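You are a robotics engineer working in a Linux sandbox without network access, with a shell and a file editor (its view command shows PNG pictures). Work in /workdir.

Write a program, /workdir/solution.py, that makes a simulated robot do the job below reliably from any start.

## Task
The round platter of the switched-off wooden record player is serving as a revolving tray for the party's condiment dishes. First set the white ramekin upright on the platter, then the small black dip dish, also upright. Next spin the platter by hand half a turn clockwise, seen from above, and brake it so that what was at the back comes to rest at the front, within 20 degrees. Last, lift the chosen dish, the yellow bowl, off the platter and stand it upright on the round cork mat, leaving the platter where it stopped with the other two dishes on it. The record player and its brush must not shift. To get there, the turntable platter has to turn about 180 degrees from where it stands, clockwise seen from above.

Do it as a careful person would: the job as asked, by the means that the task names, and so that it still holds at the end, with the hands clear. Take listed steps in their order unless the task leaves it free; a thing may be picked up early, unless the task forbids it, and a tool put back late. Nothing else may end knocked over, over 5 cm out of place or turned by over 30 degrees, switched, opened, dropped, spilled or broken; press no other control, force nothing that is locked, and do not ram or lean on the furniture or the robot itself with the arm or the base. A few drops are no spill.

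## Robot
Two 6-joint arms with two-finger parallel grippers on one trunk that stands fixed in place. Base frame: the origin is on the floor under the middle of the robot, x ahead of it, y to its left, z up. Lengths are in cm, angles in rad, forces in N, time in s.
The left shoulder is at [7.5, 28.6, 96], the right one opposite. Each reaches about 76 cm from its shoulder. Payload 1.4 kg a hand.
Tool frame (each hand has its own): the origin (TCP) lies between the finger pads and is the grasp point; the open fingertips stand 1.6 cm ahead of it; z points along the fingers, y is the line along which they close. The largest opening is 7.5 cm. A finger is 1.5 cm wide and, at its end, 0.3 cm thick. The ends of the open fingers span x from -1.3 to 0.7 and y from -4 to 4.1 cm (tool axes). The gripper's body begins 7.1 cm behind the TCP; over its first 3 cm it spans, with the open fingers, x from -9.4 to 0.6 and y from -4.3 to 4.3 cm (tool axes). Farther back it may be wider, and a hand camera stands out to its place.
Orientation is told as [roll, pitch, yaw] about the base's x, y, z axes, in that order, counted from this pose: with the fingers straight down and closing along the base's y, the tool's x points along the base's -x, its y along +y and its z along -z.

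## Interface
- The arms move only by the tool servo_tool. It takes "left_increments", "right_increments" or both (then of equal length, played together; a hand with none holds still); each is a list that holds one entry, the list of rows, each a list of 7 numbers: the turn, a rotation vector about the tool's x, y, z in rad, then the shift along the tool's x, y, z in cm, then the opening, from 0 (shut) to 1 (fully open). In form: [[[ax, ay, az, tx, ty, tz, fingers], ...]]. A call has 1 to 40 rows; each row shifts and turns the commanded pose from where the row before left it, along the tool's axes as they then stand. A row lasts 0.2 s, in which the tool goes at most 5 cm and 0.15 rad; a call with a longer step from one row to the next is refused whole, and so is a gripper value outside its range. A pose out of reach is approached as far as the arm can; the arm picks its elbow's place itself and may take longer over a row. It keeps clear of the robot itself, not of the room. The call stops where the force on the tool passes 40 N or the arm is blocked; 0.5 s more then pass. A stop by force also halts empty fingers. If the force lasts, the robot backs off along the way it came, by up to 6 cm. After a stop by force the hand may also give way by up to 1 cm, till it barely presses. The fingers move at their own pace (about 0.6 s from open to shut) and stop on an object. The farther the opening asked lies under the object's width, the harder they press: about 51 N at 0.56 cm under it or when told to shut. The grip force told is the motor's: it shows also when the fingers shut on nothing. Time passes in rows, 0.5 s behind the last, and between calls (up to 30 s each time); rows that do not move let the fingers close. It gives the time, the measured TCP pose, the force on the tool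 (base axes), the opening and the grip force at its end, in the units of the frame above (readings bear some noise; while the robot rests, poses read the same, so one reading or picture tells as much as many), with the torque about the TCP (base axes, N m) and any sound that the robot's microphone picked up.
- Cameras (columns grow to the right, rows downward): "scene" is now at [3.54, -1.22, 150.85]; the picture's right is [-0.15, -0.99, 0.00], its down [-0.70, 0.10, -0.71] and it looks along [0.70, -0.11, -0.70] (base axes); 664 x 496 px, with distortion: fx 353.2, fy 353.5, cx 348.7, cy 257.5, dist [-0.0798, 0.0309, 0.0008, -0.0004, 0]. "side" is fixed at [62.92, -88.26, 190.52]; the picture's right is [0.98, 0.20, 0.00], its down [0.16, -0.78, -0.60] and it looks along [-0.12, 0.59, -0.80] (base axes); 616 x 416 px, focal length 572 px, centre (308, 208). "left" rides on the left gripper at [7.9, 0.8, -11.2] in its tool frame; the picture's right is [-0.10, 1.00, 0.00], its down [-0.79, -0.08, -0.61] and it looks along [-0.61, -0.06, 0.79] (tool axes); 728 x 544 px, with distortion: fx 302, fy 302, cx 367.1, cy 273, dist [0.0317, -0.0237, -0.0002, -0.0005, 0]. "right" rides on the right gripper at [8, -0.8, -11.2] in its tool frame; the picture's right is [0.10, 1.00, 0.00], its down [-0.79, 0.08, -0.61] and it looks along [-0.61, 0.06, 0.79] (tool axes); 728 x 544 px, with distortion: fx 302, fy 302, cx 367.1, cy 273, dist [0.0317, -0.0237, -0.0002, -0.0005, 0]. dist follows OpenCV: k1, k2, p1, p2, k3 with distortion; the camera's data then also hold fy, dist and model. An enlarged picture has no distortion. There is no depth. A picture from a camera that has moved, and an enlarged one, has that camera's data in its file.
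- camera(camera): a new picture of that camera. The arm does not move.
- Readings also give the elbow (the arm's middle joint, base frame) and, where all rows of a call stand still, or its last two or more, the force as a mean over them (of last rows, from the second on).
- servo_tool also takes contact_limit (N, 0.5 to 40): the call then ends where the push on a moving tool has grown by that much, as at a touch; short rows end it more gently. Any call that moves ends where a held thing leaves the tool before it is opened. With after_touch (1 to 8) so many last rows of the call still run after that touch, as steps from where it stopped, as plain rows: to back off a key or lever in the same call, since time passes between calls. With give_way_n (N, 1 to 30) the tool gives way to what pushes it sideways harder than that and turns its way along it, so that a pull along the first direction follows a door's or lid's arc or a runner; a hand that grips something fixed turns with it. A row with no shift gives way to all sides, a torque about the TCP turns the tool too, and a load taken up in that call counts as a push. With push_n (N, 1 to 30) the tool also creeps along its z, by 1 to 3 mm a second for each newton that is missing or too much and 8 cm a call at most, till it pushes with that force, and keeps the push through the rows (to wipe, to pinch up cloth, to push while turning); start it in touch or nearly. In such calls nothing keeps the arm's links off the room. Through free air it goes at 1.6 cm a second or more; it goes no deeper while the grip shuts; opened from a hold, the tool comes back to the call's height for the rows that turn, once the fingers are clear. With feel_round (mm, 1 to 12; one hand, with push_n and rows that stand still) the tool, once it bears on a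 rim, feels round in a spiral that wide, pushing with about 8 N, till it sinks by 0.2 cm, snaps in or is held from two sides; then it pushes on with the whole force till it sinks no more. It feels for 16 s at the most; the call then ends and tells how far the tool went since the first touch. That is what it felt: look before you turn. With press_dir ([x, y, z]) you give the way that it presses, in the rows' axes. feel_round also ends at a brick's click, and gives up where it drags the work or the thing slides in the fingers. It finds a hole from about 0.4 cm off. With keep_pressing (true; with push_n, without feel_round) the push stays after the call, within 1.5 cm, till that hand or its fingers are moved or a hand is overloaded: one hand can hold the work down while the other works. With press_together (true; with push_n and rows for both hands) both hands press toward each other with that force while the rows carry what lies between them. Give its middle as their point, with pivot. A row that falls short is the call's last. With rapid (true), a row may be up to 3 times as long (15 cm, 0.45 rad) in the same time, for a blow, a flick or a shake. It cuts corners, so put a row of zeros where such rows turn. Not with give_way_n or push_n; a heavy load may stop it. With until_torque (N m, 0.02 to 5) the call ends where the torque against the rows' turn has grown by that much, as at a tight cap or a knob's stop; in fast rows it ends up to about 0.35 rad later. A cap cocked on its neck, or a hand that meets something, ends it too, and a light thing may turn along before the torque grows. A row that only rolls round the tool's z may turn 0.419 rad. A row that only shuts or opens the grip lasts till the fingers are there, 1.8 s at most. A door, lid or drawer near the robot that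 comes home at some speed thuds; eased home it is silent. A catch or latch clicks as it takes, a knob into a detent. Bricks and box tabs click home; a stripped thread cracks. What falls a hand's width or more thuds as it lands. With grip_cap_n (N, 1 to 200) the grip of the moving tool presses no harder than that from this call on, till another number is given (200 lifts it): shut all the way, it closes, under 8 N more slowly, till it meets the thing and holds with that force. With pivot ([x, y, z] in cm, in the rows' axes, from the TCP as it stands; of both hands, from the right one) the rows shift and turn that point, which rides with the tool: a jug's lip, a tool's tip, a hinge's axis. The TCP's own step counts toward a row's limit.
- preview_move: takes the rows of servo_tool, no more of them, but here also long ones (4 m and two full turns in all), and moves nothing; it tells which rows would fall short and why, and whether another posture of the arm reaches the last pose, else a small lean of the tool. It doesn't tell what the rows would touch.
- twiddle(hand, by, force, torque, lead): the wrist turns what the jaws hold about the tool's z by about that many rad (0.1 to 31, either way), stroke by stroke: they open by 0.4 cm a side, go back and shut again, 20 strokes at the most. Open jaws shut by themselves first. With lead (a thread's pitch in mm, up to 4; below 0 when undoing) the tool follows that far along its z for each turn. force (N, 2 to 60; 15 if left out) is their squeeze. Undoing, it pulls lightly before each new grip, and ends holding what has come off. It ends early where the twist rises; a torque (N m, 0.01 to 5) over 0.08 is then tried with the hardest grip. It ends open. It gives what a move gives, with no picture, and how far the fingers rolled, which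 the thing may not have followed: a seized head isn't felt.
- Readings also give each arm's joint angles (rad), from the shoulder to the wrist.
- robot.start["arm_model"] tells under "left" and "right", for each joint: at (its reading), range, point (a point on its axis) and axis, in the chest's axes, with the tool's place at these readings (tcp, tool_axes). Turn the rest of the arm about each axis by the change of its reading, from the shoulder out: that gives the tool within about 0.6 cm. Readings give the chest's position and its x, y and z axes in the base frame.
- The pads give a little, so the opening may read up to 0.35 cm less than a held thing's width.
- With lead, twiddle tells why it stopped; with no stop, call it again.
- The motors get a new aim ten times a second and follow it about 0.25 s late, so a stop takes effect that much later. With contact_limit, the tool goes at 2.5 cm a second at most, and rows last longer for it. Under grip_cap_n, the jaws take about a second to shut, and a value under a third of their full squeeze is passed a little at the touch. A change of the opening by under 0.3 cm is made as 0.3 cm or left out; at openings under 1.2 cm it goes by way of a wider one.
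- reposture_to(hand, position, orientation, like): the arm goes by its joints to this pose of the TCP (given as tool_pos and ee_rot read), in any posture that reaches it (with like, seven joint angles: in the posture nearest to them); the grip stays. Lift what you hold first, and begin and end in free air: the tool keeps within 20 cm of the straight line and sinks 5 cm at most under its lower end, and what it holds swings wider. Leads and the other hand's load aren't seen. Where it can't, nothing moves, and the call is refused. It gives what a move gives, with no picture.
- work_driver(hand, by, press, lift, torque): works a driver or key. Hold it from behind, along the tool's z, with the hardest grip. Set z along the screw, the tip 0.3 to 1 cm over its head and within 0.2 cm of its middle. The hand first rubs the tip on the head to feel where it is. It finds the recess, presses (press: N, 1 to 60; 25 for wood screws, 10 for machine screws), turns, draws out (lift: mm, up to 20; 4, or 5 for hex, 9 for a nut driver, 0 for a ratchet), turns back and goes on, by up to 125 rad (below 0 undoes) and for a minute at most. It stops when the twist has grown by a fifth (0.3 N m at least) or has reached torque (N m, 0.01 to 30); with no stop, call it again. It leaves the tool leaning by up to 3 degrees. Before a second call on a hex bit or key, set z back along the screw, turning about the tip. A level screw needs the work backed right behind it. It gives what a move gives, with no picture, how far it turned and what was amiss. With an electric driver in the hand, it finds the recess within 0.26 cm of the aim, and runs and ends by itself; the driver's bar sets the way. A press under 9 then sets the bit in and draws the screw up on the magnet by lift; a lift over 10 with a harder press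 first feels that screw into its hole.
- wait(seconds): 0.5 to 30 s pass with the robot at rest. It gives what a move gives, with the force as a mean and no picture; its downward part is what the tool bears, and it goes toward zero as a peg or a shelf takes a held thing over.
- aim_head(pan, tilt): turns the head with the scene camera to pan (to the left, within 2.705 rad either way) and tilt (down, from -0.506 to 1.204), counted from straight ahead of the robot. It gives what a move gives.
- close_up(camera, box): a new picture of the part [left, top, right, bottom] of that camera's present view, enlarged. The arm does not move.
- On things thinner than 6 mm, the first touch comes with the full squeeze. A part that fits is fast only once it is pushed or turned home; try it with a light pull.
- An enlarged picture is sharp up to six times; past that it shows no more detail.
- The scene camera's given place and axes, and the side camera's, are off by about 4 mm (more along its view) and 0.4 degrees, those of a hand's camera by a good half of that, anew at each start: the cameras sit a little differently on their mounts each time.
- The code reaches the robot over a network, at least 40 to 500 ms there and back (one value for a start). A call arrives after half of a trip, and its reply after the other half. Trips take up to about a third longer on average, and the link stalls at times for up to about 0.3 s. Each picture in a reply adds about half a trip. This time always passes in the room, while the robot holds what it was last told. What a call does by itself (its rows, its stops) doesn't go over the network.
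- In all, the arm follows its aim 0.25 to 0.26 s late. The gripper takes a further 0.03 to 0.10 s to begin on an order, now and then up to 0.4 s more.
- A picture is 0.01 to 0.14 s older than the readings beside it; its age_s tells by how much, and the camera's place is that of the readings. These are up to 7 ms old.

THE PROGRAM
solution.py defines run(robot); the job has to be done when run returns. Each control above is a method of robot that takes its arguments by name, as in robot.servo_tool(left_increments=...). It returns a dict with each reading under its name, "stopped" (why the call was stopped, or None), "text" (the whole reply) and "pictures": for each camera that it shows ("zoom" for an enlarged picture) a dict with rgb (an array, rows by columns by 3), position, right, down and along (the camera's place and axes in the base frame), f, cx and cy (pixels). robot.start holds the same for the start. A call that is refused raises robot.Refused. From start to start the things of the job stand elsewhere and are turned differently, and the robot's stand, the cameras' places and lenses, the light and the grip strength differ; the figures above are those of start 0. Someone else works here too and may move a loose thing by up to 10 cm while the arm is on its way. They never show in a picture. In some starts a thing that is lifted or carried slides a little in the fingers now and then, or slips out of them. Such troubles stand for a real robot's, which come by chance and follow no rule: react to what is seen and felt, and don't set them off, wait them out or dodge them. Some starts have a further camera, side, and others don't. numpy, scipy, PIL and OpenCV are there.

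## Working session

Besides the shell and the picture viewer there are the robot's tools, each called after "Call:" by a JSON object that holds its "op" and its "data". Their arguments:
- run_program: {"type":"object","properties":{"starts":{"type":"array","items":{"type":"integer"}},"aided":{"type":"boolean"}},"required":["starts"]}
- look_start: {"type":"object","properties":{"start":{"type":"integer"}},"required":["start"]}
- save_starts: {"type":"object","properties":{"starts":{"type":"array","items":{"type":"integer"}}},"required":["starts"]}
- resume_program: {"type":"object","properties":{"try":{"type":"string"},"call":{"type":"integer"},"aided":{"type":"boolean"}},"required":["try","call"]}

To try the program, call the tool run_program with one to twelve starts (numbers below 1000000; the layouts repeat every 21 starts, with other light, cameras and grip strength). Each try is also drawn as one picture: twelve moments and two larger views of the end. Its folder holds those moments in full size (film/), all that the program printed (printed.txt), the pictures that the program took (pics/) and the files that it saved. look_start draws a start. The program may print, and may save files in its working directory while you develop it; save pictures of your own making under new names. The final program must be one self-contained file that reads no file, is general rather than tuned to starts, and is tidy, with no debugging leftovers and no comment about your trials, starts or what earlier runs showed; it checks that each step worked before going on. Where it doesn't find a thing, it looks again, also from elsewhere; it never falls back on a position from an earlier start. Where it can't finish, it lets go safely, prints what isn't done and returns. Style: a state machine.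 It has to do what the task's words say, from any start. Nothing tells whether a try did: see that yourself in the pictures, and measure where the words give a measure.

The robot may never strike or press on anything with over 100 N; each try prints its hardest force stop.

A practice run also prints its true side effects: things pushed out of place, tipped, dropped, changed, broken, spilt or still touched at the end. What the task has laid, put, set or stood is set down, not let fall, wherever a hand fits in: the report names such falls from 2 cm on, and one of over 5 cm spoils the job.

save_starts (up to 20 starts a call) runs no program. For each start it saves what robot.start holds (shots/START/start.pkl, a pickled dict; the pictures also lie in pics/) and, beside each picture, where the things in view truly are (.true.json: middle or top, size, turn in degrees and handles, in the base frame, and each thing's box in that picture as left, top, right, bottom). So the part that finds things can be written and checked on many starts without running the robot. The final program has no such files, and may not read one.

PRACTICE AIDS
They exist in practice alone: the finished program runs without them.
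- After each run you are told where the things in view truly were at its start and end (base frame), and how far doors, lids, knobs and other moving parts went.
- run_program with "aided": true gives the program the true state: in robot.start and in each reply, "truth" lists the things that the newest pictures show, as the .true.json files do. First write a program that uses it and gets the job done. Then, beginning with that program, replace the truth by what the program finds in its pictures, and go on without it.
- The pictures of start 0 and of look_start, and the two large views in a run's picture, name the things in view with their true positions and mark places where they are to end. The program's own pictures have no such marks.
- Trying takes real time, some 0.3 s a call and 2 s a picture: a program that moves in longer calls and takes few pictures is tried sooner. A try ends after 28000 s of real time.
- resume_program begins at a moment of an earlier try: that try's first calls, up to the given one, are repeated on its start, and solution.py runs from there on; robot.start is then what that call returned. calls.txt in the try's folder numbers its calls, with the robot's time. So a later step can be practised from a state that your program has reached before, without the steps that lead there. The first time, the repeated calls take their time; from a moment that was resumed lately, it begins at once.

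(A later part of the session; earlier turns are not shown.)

```bash
cd /workdir && ls -la . src dev && cat build.sh && wc -l src/*.py && cat src/a_geo.py
```

```text
.:
total 120
drwxr-xr-x  8 agent agent  4096 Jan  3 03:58 .
drwxr-xr-x 22 root  root   4096 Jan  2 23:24 ..
-rw-r--r--  1 agent agent   205 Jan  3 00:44 build.sh
drwxr-xr-x  2 agent agent  4096 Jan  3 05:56 dev
-rw-r--r--  1 agent agent   774 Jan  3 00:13 kin0.py
drwxr-xr-x  2 agent agent  4096 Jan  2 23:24 pics
drwxr-xr-x 53 agent agent  4096 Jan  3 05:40 runs
drwxr-xr-x 13 agent agent  4096 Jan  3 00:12 shots
-rw-r--r--  1 agent agent 70210 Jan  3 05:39 solution.py
drwxr-xr-x  2 agent agent  4096 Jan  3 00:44 src
drwxr-xr-x  3 agent agent  4096 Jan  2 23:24 start0
-rw-r--r--  1 agent agent   720 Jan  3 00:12 tab.py
-rw-r--r--  1 agent agent    99 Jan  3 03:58 x.sh

dev:
total 100
drwxr-xr-x 2 agent agent 4096 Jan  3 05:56 .
drwxr-xr-x 8 agent agent 4096 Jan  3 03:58 ..
-rw-r--r-- 1 agent agent 1856 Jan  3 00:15 base.py
-rw-r--r-- 1 agent agent  915 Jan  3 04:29 brief.py
-rw-r--r-- 1 agent agent 1842 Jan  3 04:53 col.py
-rw-r--r-- 1 agent agent  212 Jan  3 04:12 ed.py
-rw-r--r-- 1 agent agent  519 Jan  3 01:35 fits.py
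-rw-r--r-- 1 agent agent 1269 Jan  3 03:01 holds.py
-rw-r--r-- 1 agent agent 3885 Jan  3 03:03 hook.py
-rw-r--r-- 1 agent agent 1317 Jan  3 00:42 lib.py
-rw-r--r-- 1 agent agent  556 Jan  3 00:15 sheet.py
-rw-r--r-- 1 agent agent 1182 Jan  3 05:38 sup.py
-rw-r--r-- 1 agent agent 1258 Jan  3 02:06 sysid.py
-rw-r--r-- 1 agent agent 1284 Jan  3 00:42 t_fit.py
-rw-r--r-- 1 agent agent 3223 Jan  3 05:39 t_plan.py
-rw-r--r-- 1 agent agent 1049 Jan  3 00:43 t_prof.py
-rw-r--r-- 1 agent agent 1961 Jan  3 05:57 tex.py
-rw-r--r-- 1 agent agent  695 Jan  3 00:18 v1.py
-rw-r--r-- 1 agent agent  977 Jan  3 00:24 v2.py
-rw-r--r-- 1 agent agent  397 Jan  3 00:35 v3.py
-rw-r--r-- 1 agent agent  704 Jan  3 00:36 v4.py
-rw-r--r-- 1 agent agent 3401 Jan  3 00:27 x1.py
-rw-r--r-- 1 agent agent 1110 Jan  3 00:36 x2.py
-rw-r--r-- 1 agent agent 2008 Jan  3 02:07 x3.py
-rw-r--r-- 1 agent agent 2620 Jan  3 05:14 x4.py

src:
total 84
drwxr-xr-x 2 agent agent  4096 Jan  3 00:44 .
drwxr-xr-x 8 agent agent  4096 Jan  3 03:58 ..
-rw-r--r-- 1 agent agent 11335 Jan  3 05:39 a_geo.py
-rw-r--r-- 1 agent agent 17391 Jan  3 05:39 b_see.py
-rw-r--r-- 1 agent agent 13008 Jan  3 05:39 c_plan.py
-rw-r--r-- 1 agent agent  8626 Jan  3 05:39 d_arm.py
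-rw-r--r-- 1 agent agent 15965 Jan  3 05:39 e_job.py
cd /workdir; cat src/*.py > solution.py; [ "$1" = final ] || cat dev/hook.py >> solution.py; python3 -c "import ast;ast.parse(open('solution.py').read())"; python3 -c "import solution"; rm -rf __pycache__
  276 src/a_geo.py
  361 src/b_see.py
  279 src/c_plan.py
  188 src/d_arm.py
  359 src/e_job.py
 1463 total
"""Serve condiment dishes on a record player's platter.

A state machine: survey, ramekin onto the platter, dip dish onto the platter, half a turn of the
platter with a fingertip, bowl onto the cork mat, final check.  Lengths are in cm.
"""
from contextlib import suppress
from dataclasses import dataclass, field, replace
from enum import Enum, auto
from itertools import product

import cv2
import numpy as np
from scipy.spatial.transform import Rotation

UP = np.array([0.0, 0.0, 1.0])
FINGERS_DOWN = np.diag([-1.0, 1.0, -1.0])


# ---------------------------------------------------------------- the things of the job

@dataclass(frozen=True)
class Dish:
    name: str
    profile: tuple      # (radius, height) of its outside, from the foot to the rim
    wall: float         # thickness at the rim
    pale: bool          # whether its inside is white
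    weight: float       # roughly, in N
    flare: float        # by which the wall, and the fingers on it, lean outward
    inset: float        # of the middle between narrow fingers from the rim's outside
    bite: float         # how far down the wall the fingers reach
    jaws: float         # opening with which the wall is straddled

    @property
    def foot(self):
        return self.profile[0][0]

    @property
    def radius(self):
        return self.profile[-1][0]

    @property
    def height(self):
        return self.profile[-1][1]


RAMEKIN = Dish("white ramekin", ((3.6, 0.0), (3.8, 0.3), (3.97, 4.2)),
               wall=0.35, pale=True, weight=1.3, flare=0.06, inset=0.2, bite=3.0, jaws=3.2)
DIP_DISH = Dish("black dip dish", ((2.85, 0.0), (3.15, 0.3), (3.58, 2.5)),
                wall=0.28, pale=False, weight=0.8, flare=0.21, inset=0.18, bite=1.7, jaws=2.8)
BOWL = Dish("yellow bowl", ((2.2, 0.0), (3.4, 1.0), (4.5, 2.4), (5.5, 4.4)),
            wall=0.27, pale=True, weight=1.8, flare=0.52, inset=0.37, bite=2.4, jaws=3.0)
DISHES = (BOWL, RAMEKIN, DIP_DISH)

PLATTER_RADIUS, PLATTER_HEIGHT = 14.0, 7.8
MAT_RADIUS, MAT_HEIGHT = 10.0, 1.2

# The record player's own frame: origin on top of the platter's middle, x toward its back.
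TOP_EDGE = -18.8
PLINTH = (-17.0, 17.0, -26.0, 17.0, -1.8)   # x from, x to, y from, y to, top
PLAYER_BOXES = [
    (-11.0, 17.5, -22.0, -18.0, 5.7),       # tone arm
    (-15.0, -10.0, -23.5, -18.5, 1.0),      # speed dial
    (2.0, 14.5, -26.0, -17.0, 4.0),         # cue lever and arm bearing
    (TOP_EDGE, 26.0, 17.0, 33.0, -3.4),     # the strip where the brush lies
    (-3.0, 26.0, -200.0, -72.0, 12.0),      # what else stands at the table's far end
    (25.0, 40.0, -200.0, 200.0, 200.0),     # wall
]


# ---------------------------------------------------------------- geometry

def turn(vector):
    return Rotation.from_rotvec(vector).as_matrix()


def turn_of(matrix):
    return Rotation.from_matrix(matrix).as_rotvec()


def about_z(angle):
    return turn(np.multiply.outer(angle, UP))


def heading(angle):
    return np.stack([np.cos(angle), np.sin(angle), np.zeros_like(angle)], -1)


def bearing(vector):
    return np.arctan2(vector[..., 1], vector[..., 0])


def dot(one, other):
    return np.sum(one * other, -1)


def length(vector):
    return np.linalg.norm(vector, axis=-1)


def flat_length(vector):
    return np.hypot(vector[..., 0], vector[..., 1])


def unit(vector):
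    return vector / np.maximum(length(vector), 1e-9)[..., None]


def wrap(angle):
    return (angle + np.pi) % (2 * np.pi) - np.pi


def lean_of(axis):
    return float(np.arccos(np.clip(axis[2], -1, 1)))


def levelling(axis):
    """The smallest rotation that makes the axis upright."""
    return turn(unit(np.cross(axis, UP)) * lean_of(axis))


def placed(points, position, axes):
    """Points of the tool frame in the base frame, for one pose or many."""
    return position[..., None, :] + points @ np.swapaxes(axes, -1, -2)


def prism_distance(beside, above):
    outside = np.hypot(np.maximum(beside, 0), np.maximum(above, 0))
    return outside + np.minimum(np.maximum(beside, above), 0)


@dataclass
class Scene:
    platter: np.ndarray                             # middle of its top
    yaw: float                                      # of the record player
    mat: np.ndarray = None                          # middle of its top
    dishes: dict = field(default_factory=dict)      # Dish -> middle of its foot
    leans: dict = field(default_factory=dict)       # Dish -> its axis

    @property
    def table(self):
        return self.platter[2] - PLATTER_HEIGHT

    def from_player(self, points):
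        return self.platter + np.asarray(points, float) @ about_z(self.yaw).T

    def to_player(self, points):
        return (points - self.platter) @ about_z(self.yaw)

    def with_dish(self, dish, foot):
        return replace(self, dishes={**self.dishes, dish: foot})

    def without(self, dish):
        return replace(self, dishes={d: foot for d, foot in self.dishes.items() if d != dish},
                       leans={d: axis for d, axis in self.leans.items() if d != dish})

    def turned(self, angle):
        """The scene with the platter turned by angle, counter-clockwise."""
        return replace(self, dishes={
            dish: self.platter + about_z(angle) @ (foot - self.platter) if self.on_platter(dish) else foot
            for dish, foot in self.dishes.items()})

    def on_platter(self, dish):
        return dish in self.dishes and flat_length(self.dishes[dish] - self.platter) < PLATTER_RADIUS - dish.foot + 0.3

    def on_mat(self, dish):
        return (dish in self.dishes and self.mat is not None
                and flat_length(self.dishes[dish] - self.mat) < MAT_RADIUS - dish.foot - 2.5)

    def level_at(self, point):
        """The height of the surface on which a dish would stand there."""
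        x, y, _ = self.to_player(point)
        x0, x1, y0, y1, top = PLINTH
        if np.hypot(x, y) < PLATTER_RADIUS:
            return self.platter[2]
        if x0 < x < x1 and y0 < y < y1:
            return self.platter[2] + top
        if self.mat is not None and flat_length(point - self.mat) < MAT_RADIUS:
            return self.mat[2]
        return self.table

    def distance(self, points, table=True, plinth=True, platter=True, mat=True):
        """Distance from points to the nearest thing; a support can be left out."""
        x, y, z = np.moveaxis(self.to_player(points), -1, 0)
        boxes = PLAYER_BOXES + [PLINTH] * plinth + [(TOP_EDGE, 26.0, -200.0, 33.0, -PLATTER_HEIGHT)] * table
        discs = [(foot + dish.height * UP, dish.radius) for dish, foot in self.dishes.items()]
        discs += [(self.platter + UP, 0.4)] + [(self.platter, PLATTER_RADIUS)] * platter
        if mat and self.mat is not None:
            discs.append((self.mat, MAT_RADIUS))
        gaps = [prism_distance(prism_distance(np.maximum(x0 - x, x - x1), np.maximum(y0 - y, y - y1)), z - top)
                for x0, x1, y0, y1, top in boxes]
        gaps += [prism_distance(flat_length(points - top) - radius, points[..., 2] - top[2])
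                 for top, radius in discs]
        return np.min(gaps, axis=0)


# ---------------------------------------------------------------- the robot's build

FULL_OPENING = 7.5
SHOULDER_OFFSET, UPPER_ARM, FOREARM, WRIST_LINK, ELBOW_CRANK = 2.0, 26.4, 25.22, 7.4, 0.24
WRIST_CENTRE = np.array([-4.4, 0.0, -16.63])
FINGER_CORNERS = np.array([[0.6, 0.0, 1.6], [-0.7, 0.0, 1.6]])
FINGERTIP = FINGER_CORNERS[0]               # the corner on the camera's side


def joint_angles(base, position, axes):
    """Yaw, shoulder, elbow, and the wrist's pitch, swing and roll of the arm at base, for tool poses."""
    wrist = position + axes @ WRIST_CENTRE
    yaw = bearing(wrist - base)
    ahead, across = heading(yaw), heading(yaw + np.pi / 2)
    tool_x, tool_y, tool_z = np.moveaxis(axes, -1, 0)
    sideways = dot(tool_z, across)
    link = unit(tool_z - sideways[..., None] * across)
    span = wrist - WRIST_LINK * link - base - SHOULDER_OFFSET * ahead
    elbow = np.arccos(np.clip((dot(span, span) - UPPER_ARM ** 2 - FOREARM ** 2) / (2 * UPPER_ARM * FOREARM), -1, 0.99))
    shoulder = (np.arctan2(dot(span, ahead), dot(span, UP))
                - np.arctan2(FOREARM * np.sin(elbow), UPPER_ARM + FOREARM * np.cos(elbow)))
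    pitch = wrap(np.arctan2(dot(link, ahead), dot(link, UP)) - shoulder - elbow - ELBOW_CRANK)
    swing_axis = np.cross(across, link)
    roll = np.arctan2(dot(swing_axis, tool_y), dot(swing_axis, tool_x))
    return np.stack([yaw, shoulder, elbow, pitch, np.arcsin(np.clip(sideways, -1, 1)), roll], -1)


def tool_pose(base, angles):
    """The inverse of joint_angles."""
    _, shoulder, elbow, pitch, swing, roll = np.moveaxis(angles[..., None], -2, 0)
    ahead, across = heading(angles[..., 0]), heading(angles[..., 0] + np.pi / 2)
    upper, fore, link = (np.sin(angle) * ahead + np.cos(angle) * UP
                         for angle in np.cumsum([shoulder, elbow, pitch + ELBOW_CRANK], 0))
    wrist = base + SHOULDER_OFFSET * ahead + UPPER_ARM * upper + FOREARM * fore + WRIST_LINK * link
    tool_z, swing_axis = np.cos(swing) * link + np.sin(swing) * across, np.cross(across, link)
    tool_x = np.cos(roll) * swing_axis - np.sin(roll) * np.cross(tool_z, swing_axis)
    axes = np.stack([tool_x, np.cross(tool_z, tool_x), tool_z], -1)
    return wrist - axes @ WRIST_CENTRE, axes


def arm_strain(base, position, axes):
    """How awkward tool poses are for the arm: 0 is easy, inf is out of range."""
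    _, _, elbow, pitch, swing, roll = np.moveaxis(np.abs(joint_angles(base, position, axes)), -1, 0)
    stretch = np.sqrt(UPPER_ARM ** 2 + FOREARM ** 2 + 2 * UPPER_ARM * FOREARM * np.cos(elbow))
    strain = ((np.maximum(stretch - 47.0, 0) / 2.0) ** 2 + (np.maximum(pitch - 1.2, 0) / 0.2) ** 2
              + (swing / 0.9) ** 2 + (roll / 1.6) ** 4)
    return np.where((stretch < 51.0) & (pitch < 1.48) & (swing < 1.3) & (roll < 1.9), strain, np.inf)


def finger_balls(opening):
    """Balls (x, y, z, radius) of the tool frame that fill the two fingers."""
    balls = []
    for z in (1.4, 0.4, -0.8, -2.2, -3.6, -5.0):
        radius = 0.15 + 0.15 * (FINGERTIP[2] - z)
        for x in np.linspace(0.6 - radius, -0.7 - 0.87 * (FINGERTIP[2] - z) + radius, 3):
            balls += [(x, side * (opening / 2 + radius), z, radius) for side in (-1, 1)]
    return np.array(balls)


BODY_BALLS = np.array(
    [(x, y, -7.0, 1.7) for x in (-0.8, -3.2, -5.6, -8.0) for y in (-3.0, 0.0, 3.0)]
    + [(-4.4, 0.0, -11.0, 3.2), (-4.4, 0.0, -15.0, 3.5), (-4.4, 0.0, -19.0, 4.5), (-4.4, 0.0, -24.0, 5.0)]
    + [(2.0, 0.0, -11.8, 1.2), (5.0, 0.0, -11.8, 1.3), (8.3, 0.0, -11.8, 2.3)])


def dish_balls(dish):
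    """Balls of a dish's own frame that fill it."""
    ring = heading(np.arange(12) * np.pi / 6)
    levels = ((dish.foot - 0.5, 0.5), (dish.foot / 2, 0.5), (dish.radius - 0.5, dish.height - 0.5))
    return np.vstack([np.c_[ring * radius + height * UP, np.full(12, 0.5)] for radius, height in levels])


def room_for(scene, balls, position, axes, **supports):
    return np.min(scene.distance(placed(balls[:, :3], position, axes), **supports) - balls[:, 3], -1)


def crowding(room, least, plenty):
    """The price of a narrow gap: 0 from plenty on, inf under least."""
    return np.where(room < least, np.inf, 4 * (np.maximum(plenty - room, 0) / (plenty - least)) ** 2)
```

```bash
cd /workdir && cat src/b_see.py
```

```text
# ---------------------------------------------------------------- seeing

SEEN, LIKELY, SURE = 0.45, 0.55, 0.7    # shares of an outline that lie on edges
UPRIGHT = 0.14                          # rad by which a standing dish may seem to lean


def project(picture, points):
    axes = np.array([picture["right"], picture["down"], picture["along"]], np.float32)
    x, y, z = np.moveaxis((points - picture["position"]).astype(np.float32) @ axes.T, -1, 0)
    z = np.maximum(z, 0.5)
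    x, y = x / z, y / z
    if picture.get("dist") is not None:
        k1, k2, p1, p2, k3 = map(float, picture["dist"])
        r2 = np.minimum(x * x + y * y, 2.6)
        radial = 1 + r2 * (k1 + r2 * (k2 + r2 * k3))
        x, y = (x * radial + 2 * p1 * x * y + p2 * (r2 + 2 * x * x),
                y * radial + 2 * p2 * x * y + p1 * (r2 + 2 * y * y))
    return np.stack([picture["f"] * x + picture["cx"], picture.get("fy", picture["f"]) * y + picture["cy"]], -1)


def in_picture(picture, points, border=0):
    seen = project(picture, points)
    ahead = (points - picture["position"]) @ picture["along"] > 2.0
    return ahead & np.all((seen > -border) & (seen < np.add(picture["rgb"].shape[1::-1], border)), -1)


def colours_at(picture, points):
    image = cv2.blur(picture["rgb"], (3, 3))
    column, row = np.moveaxis(np.rint(project(picture, points)).astype(int), -1, 0)
    return image[np.clip(row, 0, image.shape[0] - 1), np.clip(column, 0, image.shape[1] - 1)].astype(float)


class Edges:
    """A picture's edges: for each direction, how far each pixel is from an edge that runs that way."""

    DIRECTIONS = 12
    CONTRASTS = (0.010, 0.030)

    def __init__(self, picture):
        self.picture = picture
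        image = np.log(cv2.GaussianBlur(picture["rgb"].astype(np.float32), (0, 0), 1.1) + 25.0)
        red, green, blue = np.moveaxis(image, -1, 0)
        tints = cv2.GaussianBlur(np.dstack([2.0 * (red - green), 0.8 * (green - blue)]), (0, 0), 1.0)
        channels = np.dstack([(red + green + blue) / 3, tints])
        dx, dy = (cv2.Sobel(channels, -1, *order, scale=1 / 8) for order in ((1, 0), (0, 1)))
        along, skew = np.sum(dx * dx - dy * dy, -1), np.sum(2 * dx * dy, -1)
        contrast, normal = np.sqrt(np.hypot(along, skew)), np.arctan2(skew, along) / 2
        row, column = np.indices(contrast.shape, dtype=np.float32)
        crest = np.ones(contrast.shape, bool)
        for side in (-1, 1):
            crest &= contrast >= cv2.remap(contrast, column + side * np.cos(normal), row + side * np.sin(normal),
                                           cv2.INTER_LINEAR)
        grain = 2.2 * np.percentile(contrast, 40)
        maps = []
        for direction in range(self.DIRECTIONS):
            runs = crest & (np.cos(2 * (normal - direction * np.pi / self.DIRECTIONS)) < -np.cos(0.56))
            maps.append(np.dstack([
                cv2.distanceTransform((~(runs & (contrast > max(least, grain)))).astype(np.uint8), cv2.DIST_L2, 3)
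                for least in self.CONTRASTS]))
        self.distances = np.minimum(maps, 99.0)

    def gaps(self, outline, moved):
        """Pixel distances from the moved outline points to faint and to strong edges; nan off the picture."""
        points, tangents = outline
        step = project(self.picture, points + 0.1 * tangents) - project(self.picture, points)
        direction = np.rint(bearing(step) * self.DIRECTIONS / np.pi).astype(int) % self.DIRECTIONS
        column, row = np.moveaxis(np.rint(project(self.picture, moved)).astype(int), -1, 0)
        height, width = self.distances.shape[1:3]
        inside = (column >= 0) & (column < width) & (row >= 0) & (row < height)
        return np.where(inside[..., None], self.distances[direction, row * inside, column * inside], np.nan)

    def match(self, outline, moved, tolerance):
        """From 0 to 1, how well each moved copy of the outline lies on edges."""
        closeness = np.maximum(1 - self.gaps(outline, moved) / tolerance, 0)
        return np.nan_to_num(closeness, nan=0.3).mean((-1, -2))


# An outline is a pair of arrays: points, and the tangents there.

def circle(radius, height, count):
    spokes = heading(np.arange(count) * 2 * np.pi / count)
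    return radius * spokes + height * UP, np.cross(UP, spokes)


def polyline(corners, count, seen=None):
    """An outline through the corners, evenly spread in space or by where they are seen."""
    corners = np.asarray(corners, float)
    places = np.r_[0.0, np.cumsum(length(np.diff(corners if seen is None else seen, axis=0)))]
    along = np.interp((np.arange(count) + 0.5) / count * places[-1], places, np.arange(len(places)))
    index = along.astype(int)
    steps = corners[index + 1] - corners[index]
    return corners[index] + (along - index)[:, None] * steps, unit(steps)


def joined(*outlines):
    return tuple(np.concatenate(part) for part in zip(*outlines))


def near_side(outline, eye):
    points, tangents = outline
    facing = dot(np.cross(tangents, UP), unit(eye - points)) > 0.2
    return points[facing], tangents[facing]


def posed(shape, position, axes=np.eye(3)):
    """A shape gives its outline for a place of the eye, both in its own frame; this sets it into another."""
    def outline(eye):
        points, tangents = shape((eye - position) @ axes)
        return position + points @ axes.T, tangents @ axes.T
    return outline


def dish_shape(dish):
    surface = np.concatenate([circle(radius, height, 72)[0] for radius, height in dish.profile])

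    def outline(eye):
        rays = (surface - eye) @ levelling(unit(-eye)).T
        seen = (rays[:, :2] / rays[:, 2:]).astype(np.float32)
        hull = cv2.convexHull(seen, returnPoints=False).ravel()
        hull = np.r_[hull, hull[0]]
        silhouette = polyline(surface[hull], 70, seen[hull])
        if unit(eye - dish.height * UP)[2] < 0.12:
            return silhouette
        return joined(silhouette, circle(dish.radius - dish.wall, dish.height, 40),
                      near_side(circle(dish.radius, dish.height, 40), eye))
    return outline


def platter_shape(eye):
    return joined(circle(PLATTER_RADIUS - 0.25, 0.0, 60), circle(PLATTER_RADIUS, -0.2, 60))


def mat_shape(eye):
    return joined(circle(MAT_RADIUS, 0.0, 80), near_side(circle(MAT_RADIUS, -MAT_HEIGHT, 60), eye))


def plinth_shape(eye):
    x0, x1, y0, y1, top = np.array(PLINTH) + [0.15, -0.15, 0.15, -0.15, -0.15]
    return polyline([(x0, y0, top), (x1, y0, top), (x1, y1, top), (x0, y1, top), (x0, y0, top)], 120)


def landmarks(scene, picture):
    """The shape of those round things of the scene that a hand's picture should show."""
    shapes = [posed(platter_shape, scene.platter), posed(lambda eye: polyline([0.2 * UP, 0.9 * UP], 6), scene.platter)]
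    shapes += [posed(dish_shape(dish), foot) for dish, foot in scene.dishes.items()]
    if scene.mat is not None:
        shapes.append(posed(mat_shape, scene.mat))

    def outline(eye):
        points, tangents = joined(*(shape(eye) for shape in shapes))
        rays = points[:, None] + np.linspace(0.05, 0.9, 18)[:, None] * (eye - points)[:, None]
        shown = (scene.distance(rays).min(1) > -0.3) & in_picture(picture, points, 60) & (length(points - eye) < 45.0)
        return points[shown], tangents[shown]
    return outline


@dataclass
class Sighting:
    position: np.ndarray
    axes: np.ndarray
    support: float      # the share of the outline in the picture that lies on edges


def fit_shape(edges, shape, position, spread, lean=0.0, swivel=0.0, axes=np.eye(3)):
    """Find a shape near an expected pose.

    spread (a number, or one for each of x, y, z), lean and swivel tell how far off that may be.
    Random poses are scored against the edges, and the best are varied ever more finely.
    """
    picture, chance = edges.picture, np.random.default_rng(0)
    scale = np.r_[np.broadcast_to(spread, 3), lean, lean, swivel]

    def pose_of(guess):
        return position + guess[:3] * scale[:3], axes @ turn(guess[3:] * scale[3:])

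    def linearised(guess):
        centre, frame = pose_of(guess)
        outline = posed(shape, centre, frame)(picture["position"])
        motions = np.array([*(np.broadcast_to(way, outline[0].shape) for way in np.eye(3)),
                            *(np.cross(hinge, outline[0] - centre) for hinge in axes.T)])
        return outline, (motions * scale[:, None, None]).astype(np.float32)

    best = np.zeros(6)
    (points, tangents), motions = linearised(best)
    in_view = in_picture(picture, points)
    if in_view.sum() < 35:
        return Sighting(position, axes, 0.0)
    seen = project(picture, points)
    normals = unit(project(picture, points + 0.1 * tangents) - seen) @ [[0, 1], [-1, 0]]
    effect = dot(project(picture, points + 0.1 * motions) - seen, normals)[:, in_view] / 0.1
    effect = effect @ effect.T / in_view.sum()
    guesses = chance.normal(size=(9000, 6)) * (scale > 0)
    for tolerance in [*np.geomspace(np.clip(np.sqrt(np.trace(effect)) / 3, 6.0, 18.0), 1.8, 7), 1.8]:
        outline, motions = linearised(best)
        moved = outline[0] + np.tensordot((guesses - best).astype(np.float32), motions, 1)
        score = edges.match(outline, moved, tolerance) - 0.004 * dot(guesses, guesses)
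        parents = guesses[np.argsort(-score)[:int(7 * tolerance)]]
        best = parents[0]
        stride = np.linalg.cholesky(np.linalg.inv(effect / (0.3 * tolerance) ** 2 + 4 * np.eye(6)))
        noise = chance.normal(size=(1800, 6)) * chance.uniform(0.2, 1.3, (1800, 1)) @ stride.T * (scale > 0)
        guesses = np.vstack([parents, parents[chance.integers(len(parents), size=len(noise))] + noise])
    outline, _ = linearised(best)
    gaps = edges.gaps(outline, outline[0])[:, 0]
    return Sighting(*pose_of(best), np.sum(gaps < 1.6) / max(np.isfinite(gaps).sum(), 0.6 * len(gaps), 35))


def on_level(eye, point, height):
    """Where the ray from the eye through the point meets that height."""
    return eye + (point - eye) * (height - eye[2]) / (point[2] - eye[2])


def level_grid(xs, ys, height):
    x, y = np.meshgrid(xs, ys, indexing="ij")
    return np.dstack([x, y, np.full(x.shape, height)])


def peaks(places, score, count, apart):
    found = []
    for _ in range(count):
        found.append(places[score.argmax()])
        score = np.where(flat_length(places - found[-1]) < apart, -np.inf, score)
    return found


def platter_candidates(picture):
    """Places where a dark grey disc of the platter's size lies in a ring of brown wood."""
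    radius = flat_length(level_grid(np.arange(-18, 19), np.arange(-18, 19), 0.0))
    disc, ring = 1.0 * (radius < PLATTER_RADIUS - 0.5), 1.0 * (np.abs(radius - PLATTER_RADIUS - 2.0) < 1.3)
    places, scores = [], []
    for height in np.arange(62.0, 106.0, 2.0):
        grid = level_grid(np.arange(20.0, 115.0), np.arange(-85.0, 85.0), height)
        red, _, blue = np.moveaxis(np.log(colours_at(picture, grid) + 10.0), -1, 0)
        inside, around, light = (cv2.filter2D(image, -1, mask / mask.sum())
                                 for image, mask in ((red - blue, disc), (red - blue, ring), (red, disc)))
        places.append(grid.reshape(-1, 3))
        scores.append((around - inside - np.maximum(light - np.median(red), 0)).ravel())
    return peaks(np.concatenate(places), np.concatenate(scores), 3, 15.0)


def brightness_at(picture, points):
    return np.median(colours_at(picture, points).mean(-1), -1)


def coloured_like(picture, dish, feet, wood):
    """Whether the dish's inside would be as pale or dark, beside the table's wood, if it stood there."""
    inside = brightness_at(picture, feet[..., None, :] + circle(0.65 * dish.radius, dish.height, 9)[0])
    return inside > 0.6 * wood if dish.pale else inside < 0.7 * wood


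def search(edges, shape, rim, places, plausible, last_seen):
    """Sightings of a round thing, the likeliest first: where it was, then where its rim alone fits best."""
    if last_seen is not None and flat_length(places - last_seen).min() < 1.0:
        yield fit_shape(edges, shape, last_seen, 0.5, 0.03)
    places = places[in_picture(edges.picture, places)]
    places = places[plausible(places)]
    if len(places):
        score = edges.match((places.mean(0) + rim[0], rim[1]), places[:, None] + rim[0], 4.0)
        for (spread, lean), place in product(((0.7, 0.04), (1.2, 0.17)), peaks(places, score, 3, 2.0)):
            yield fit_shape(edges, shape, place, spread, lean)


def best_of(sightings, least):
    """The first sure sighting, else the best with at least that support, else None."""
    best = None
    for sighting in sightings:
        if sighting.support > SURE:
            return sighting
        if sighting.support > (best.support + 0.05 if best else least):
            best = sighting
    return best


class Eyes:
    """Finds the things with the head's camera, and with the side camera where that fails."""

    def __init__(self, robot):
        self.robot = robot
        self.views, self.head = {}, None

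    def aim(self, pan, tilt):
        if self.head != (pan, tilt):
            self.robot.aim_head(pan=float(pan), tilt=float(tilt))
            self.head = pan, tilt
            self.views.pop("scene", None)

    def view(self, camera):
        if camera not in self.views:
            self.views[camera] = self.robot.camera(camera=camera)["pictures"][camera]
        return self.views[camera]

    def close_up(self, camera, points):
        """The edges in an enlarged picture that takes in the points; None if they are out of view."""
        view = self.view(camera)
        seen = np.clip(project(view, points), 0, view["rgb"].shape[1::-1])
        low, high = np.floor(seen.min(0)), np.ceil(seen.max(0))
        if np.min(high - low) < 16:
            return None
        return Edges(self.robot.close_up(camera=camera, box=[int(v) for v in (*low, *high)])["pictures"]["zoom"])

    def find_player(self, camera):
        for place in platter_candidates(self.view(camera)):
            edges = self.close_up(camera, place + circle(30.0, 0.0, 16)[0])
            if edges is None:
                continue
            eye = edges.picture["position"]
            platter = max((fit_shape(edges, platter_shape, on_level(eye, place, place[2] + rise), 1.5)
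                           for rise in (-3.0, 0.0, 3.0)), key=lambda sighting: sighting.support)
            if platter.support > SEEN:
                plinth = fit_shape(edges, plinth_shape, platter.position, 0.15, swivel=0.3)
                return Scene(platter.position, bearing(plinth.axes[:, 0]))
        return None

    def regions(self, camera, scene):
        """Close-ups of the table beside the record player and of the player, each with the places in it."""
        for xs, ys, height in (((-19, 22), (-72, -28), -PLATTER_HEIGHT), ((-16, 14), (-24, 14), 0.0)):
            places = scene.from_player(level_grid(np.arange(*xs, 0.35), np.arange(*ys, 0.35), height).reshape(-1, 3))
            frame = scene.from_player(level_grid(np.add(xs, (-3, 8)), np.add(ys, (-4, 4)), height).reshape(-1, 3))
            yield self.close_up(camera, frame), places

    def find_things(self, camera, known, dishes):
        """The scene with the mat and those of the dishes that this camera shows."""
        scene = Scene(known.platter, known.yaw)
        table, player = self.regions(camera, known)
        if table[0] is None or player[0] is None:
            return scene
        eye = table[0].picture["position"]
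        mat = best_of(search(table[0], mat_shape, circle(MAT_RADIUS, 0.0, 60), table[1] + MAT_HEIGHT * UP,
                             lambda places: np.ones(len(places), bool), known.mat), SEEN)
        if mat:
            scene.mat = on_level(eye, mat.position, scene.table + MAT_HEIGHT)
        wood = brightness_at(table[0].picture, table[1])
        for dish in dishes:
            regions = (player, table) if known.on_platter(dish) or dish == BOWL else (table, player)
            found = best_of(self.sightings(dish, regions, wood, scene.dishes, known.dishes.get(dish)), LIKELY)
            if found:
                upright = lean_of(found.axes[:, 2]) < UPRIGHT
                scene.dishes[dish] = self.footing(scene, eye, found.position) if upright else found.position
                scene.leans[dish] = UP if upright else found.axes[:, 2]
        return scene

    @staticmethod
    def sightings(dish, regions, wood, others, last_seen):
        for edges, places in regions:
            def plausible(feet):
                apart = [flat_length(feet - foot) > other.radius for other, foot in others.items()]
                return np.all([coloured_like(edges.picture, dish, feet, wood), *apart], axis=0)
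            rim = circle(dish.radius - 0.1, dish.height, 40)
            for sighting in search(edges, dish_shape(dish), rim, places, plausible, last_seen):
                if plausible(sighting.position):
                    yield sighting

    @staticmethod
    def footing(scene, eye, foot):
        """Distance is what a camera tells least well: slide the foot along its ray onto a surface."""
        for height in (scene.platter[2], scene.platter[2] + PLINTH[4], scene.table + MAT_HEIGHT, scene.table):
            place = on_level(eye, foot, height)
            if abs(scene.level_at(place) - height) < 0.01 and abs(foot[2] - height) < 3.5:
                return place
        return foot
```

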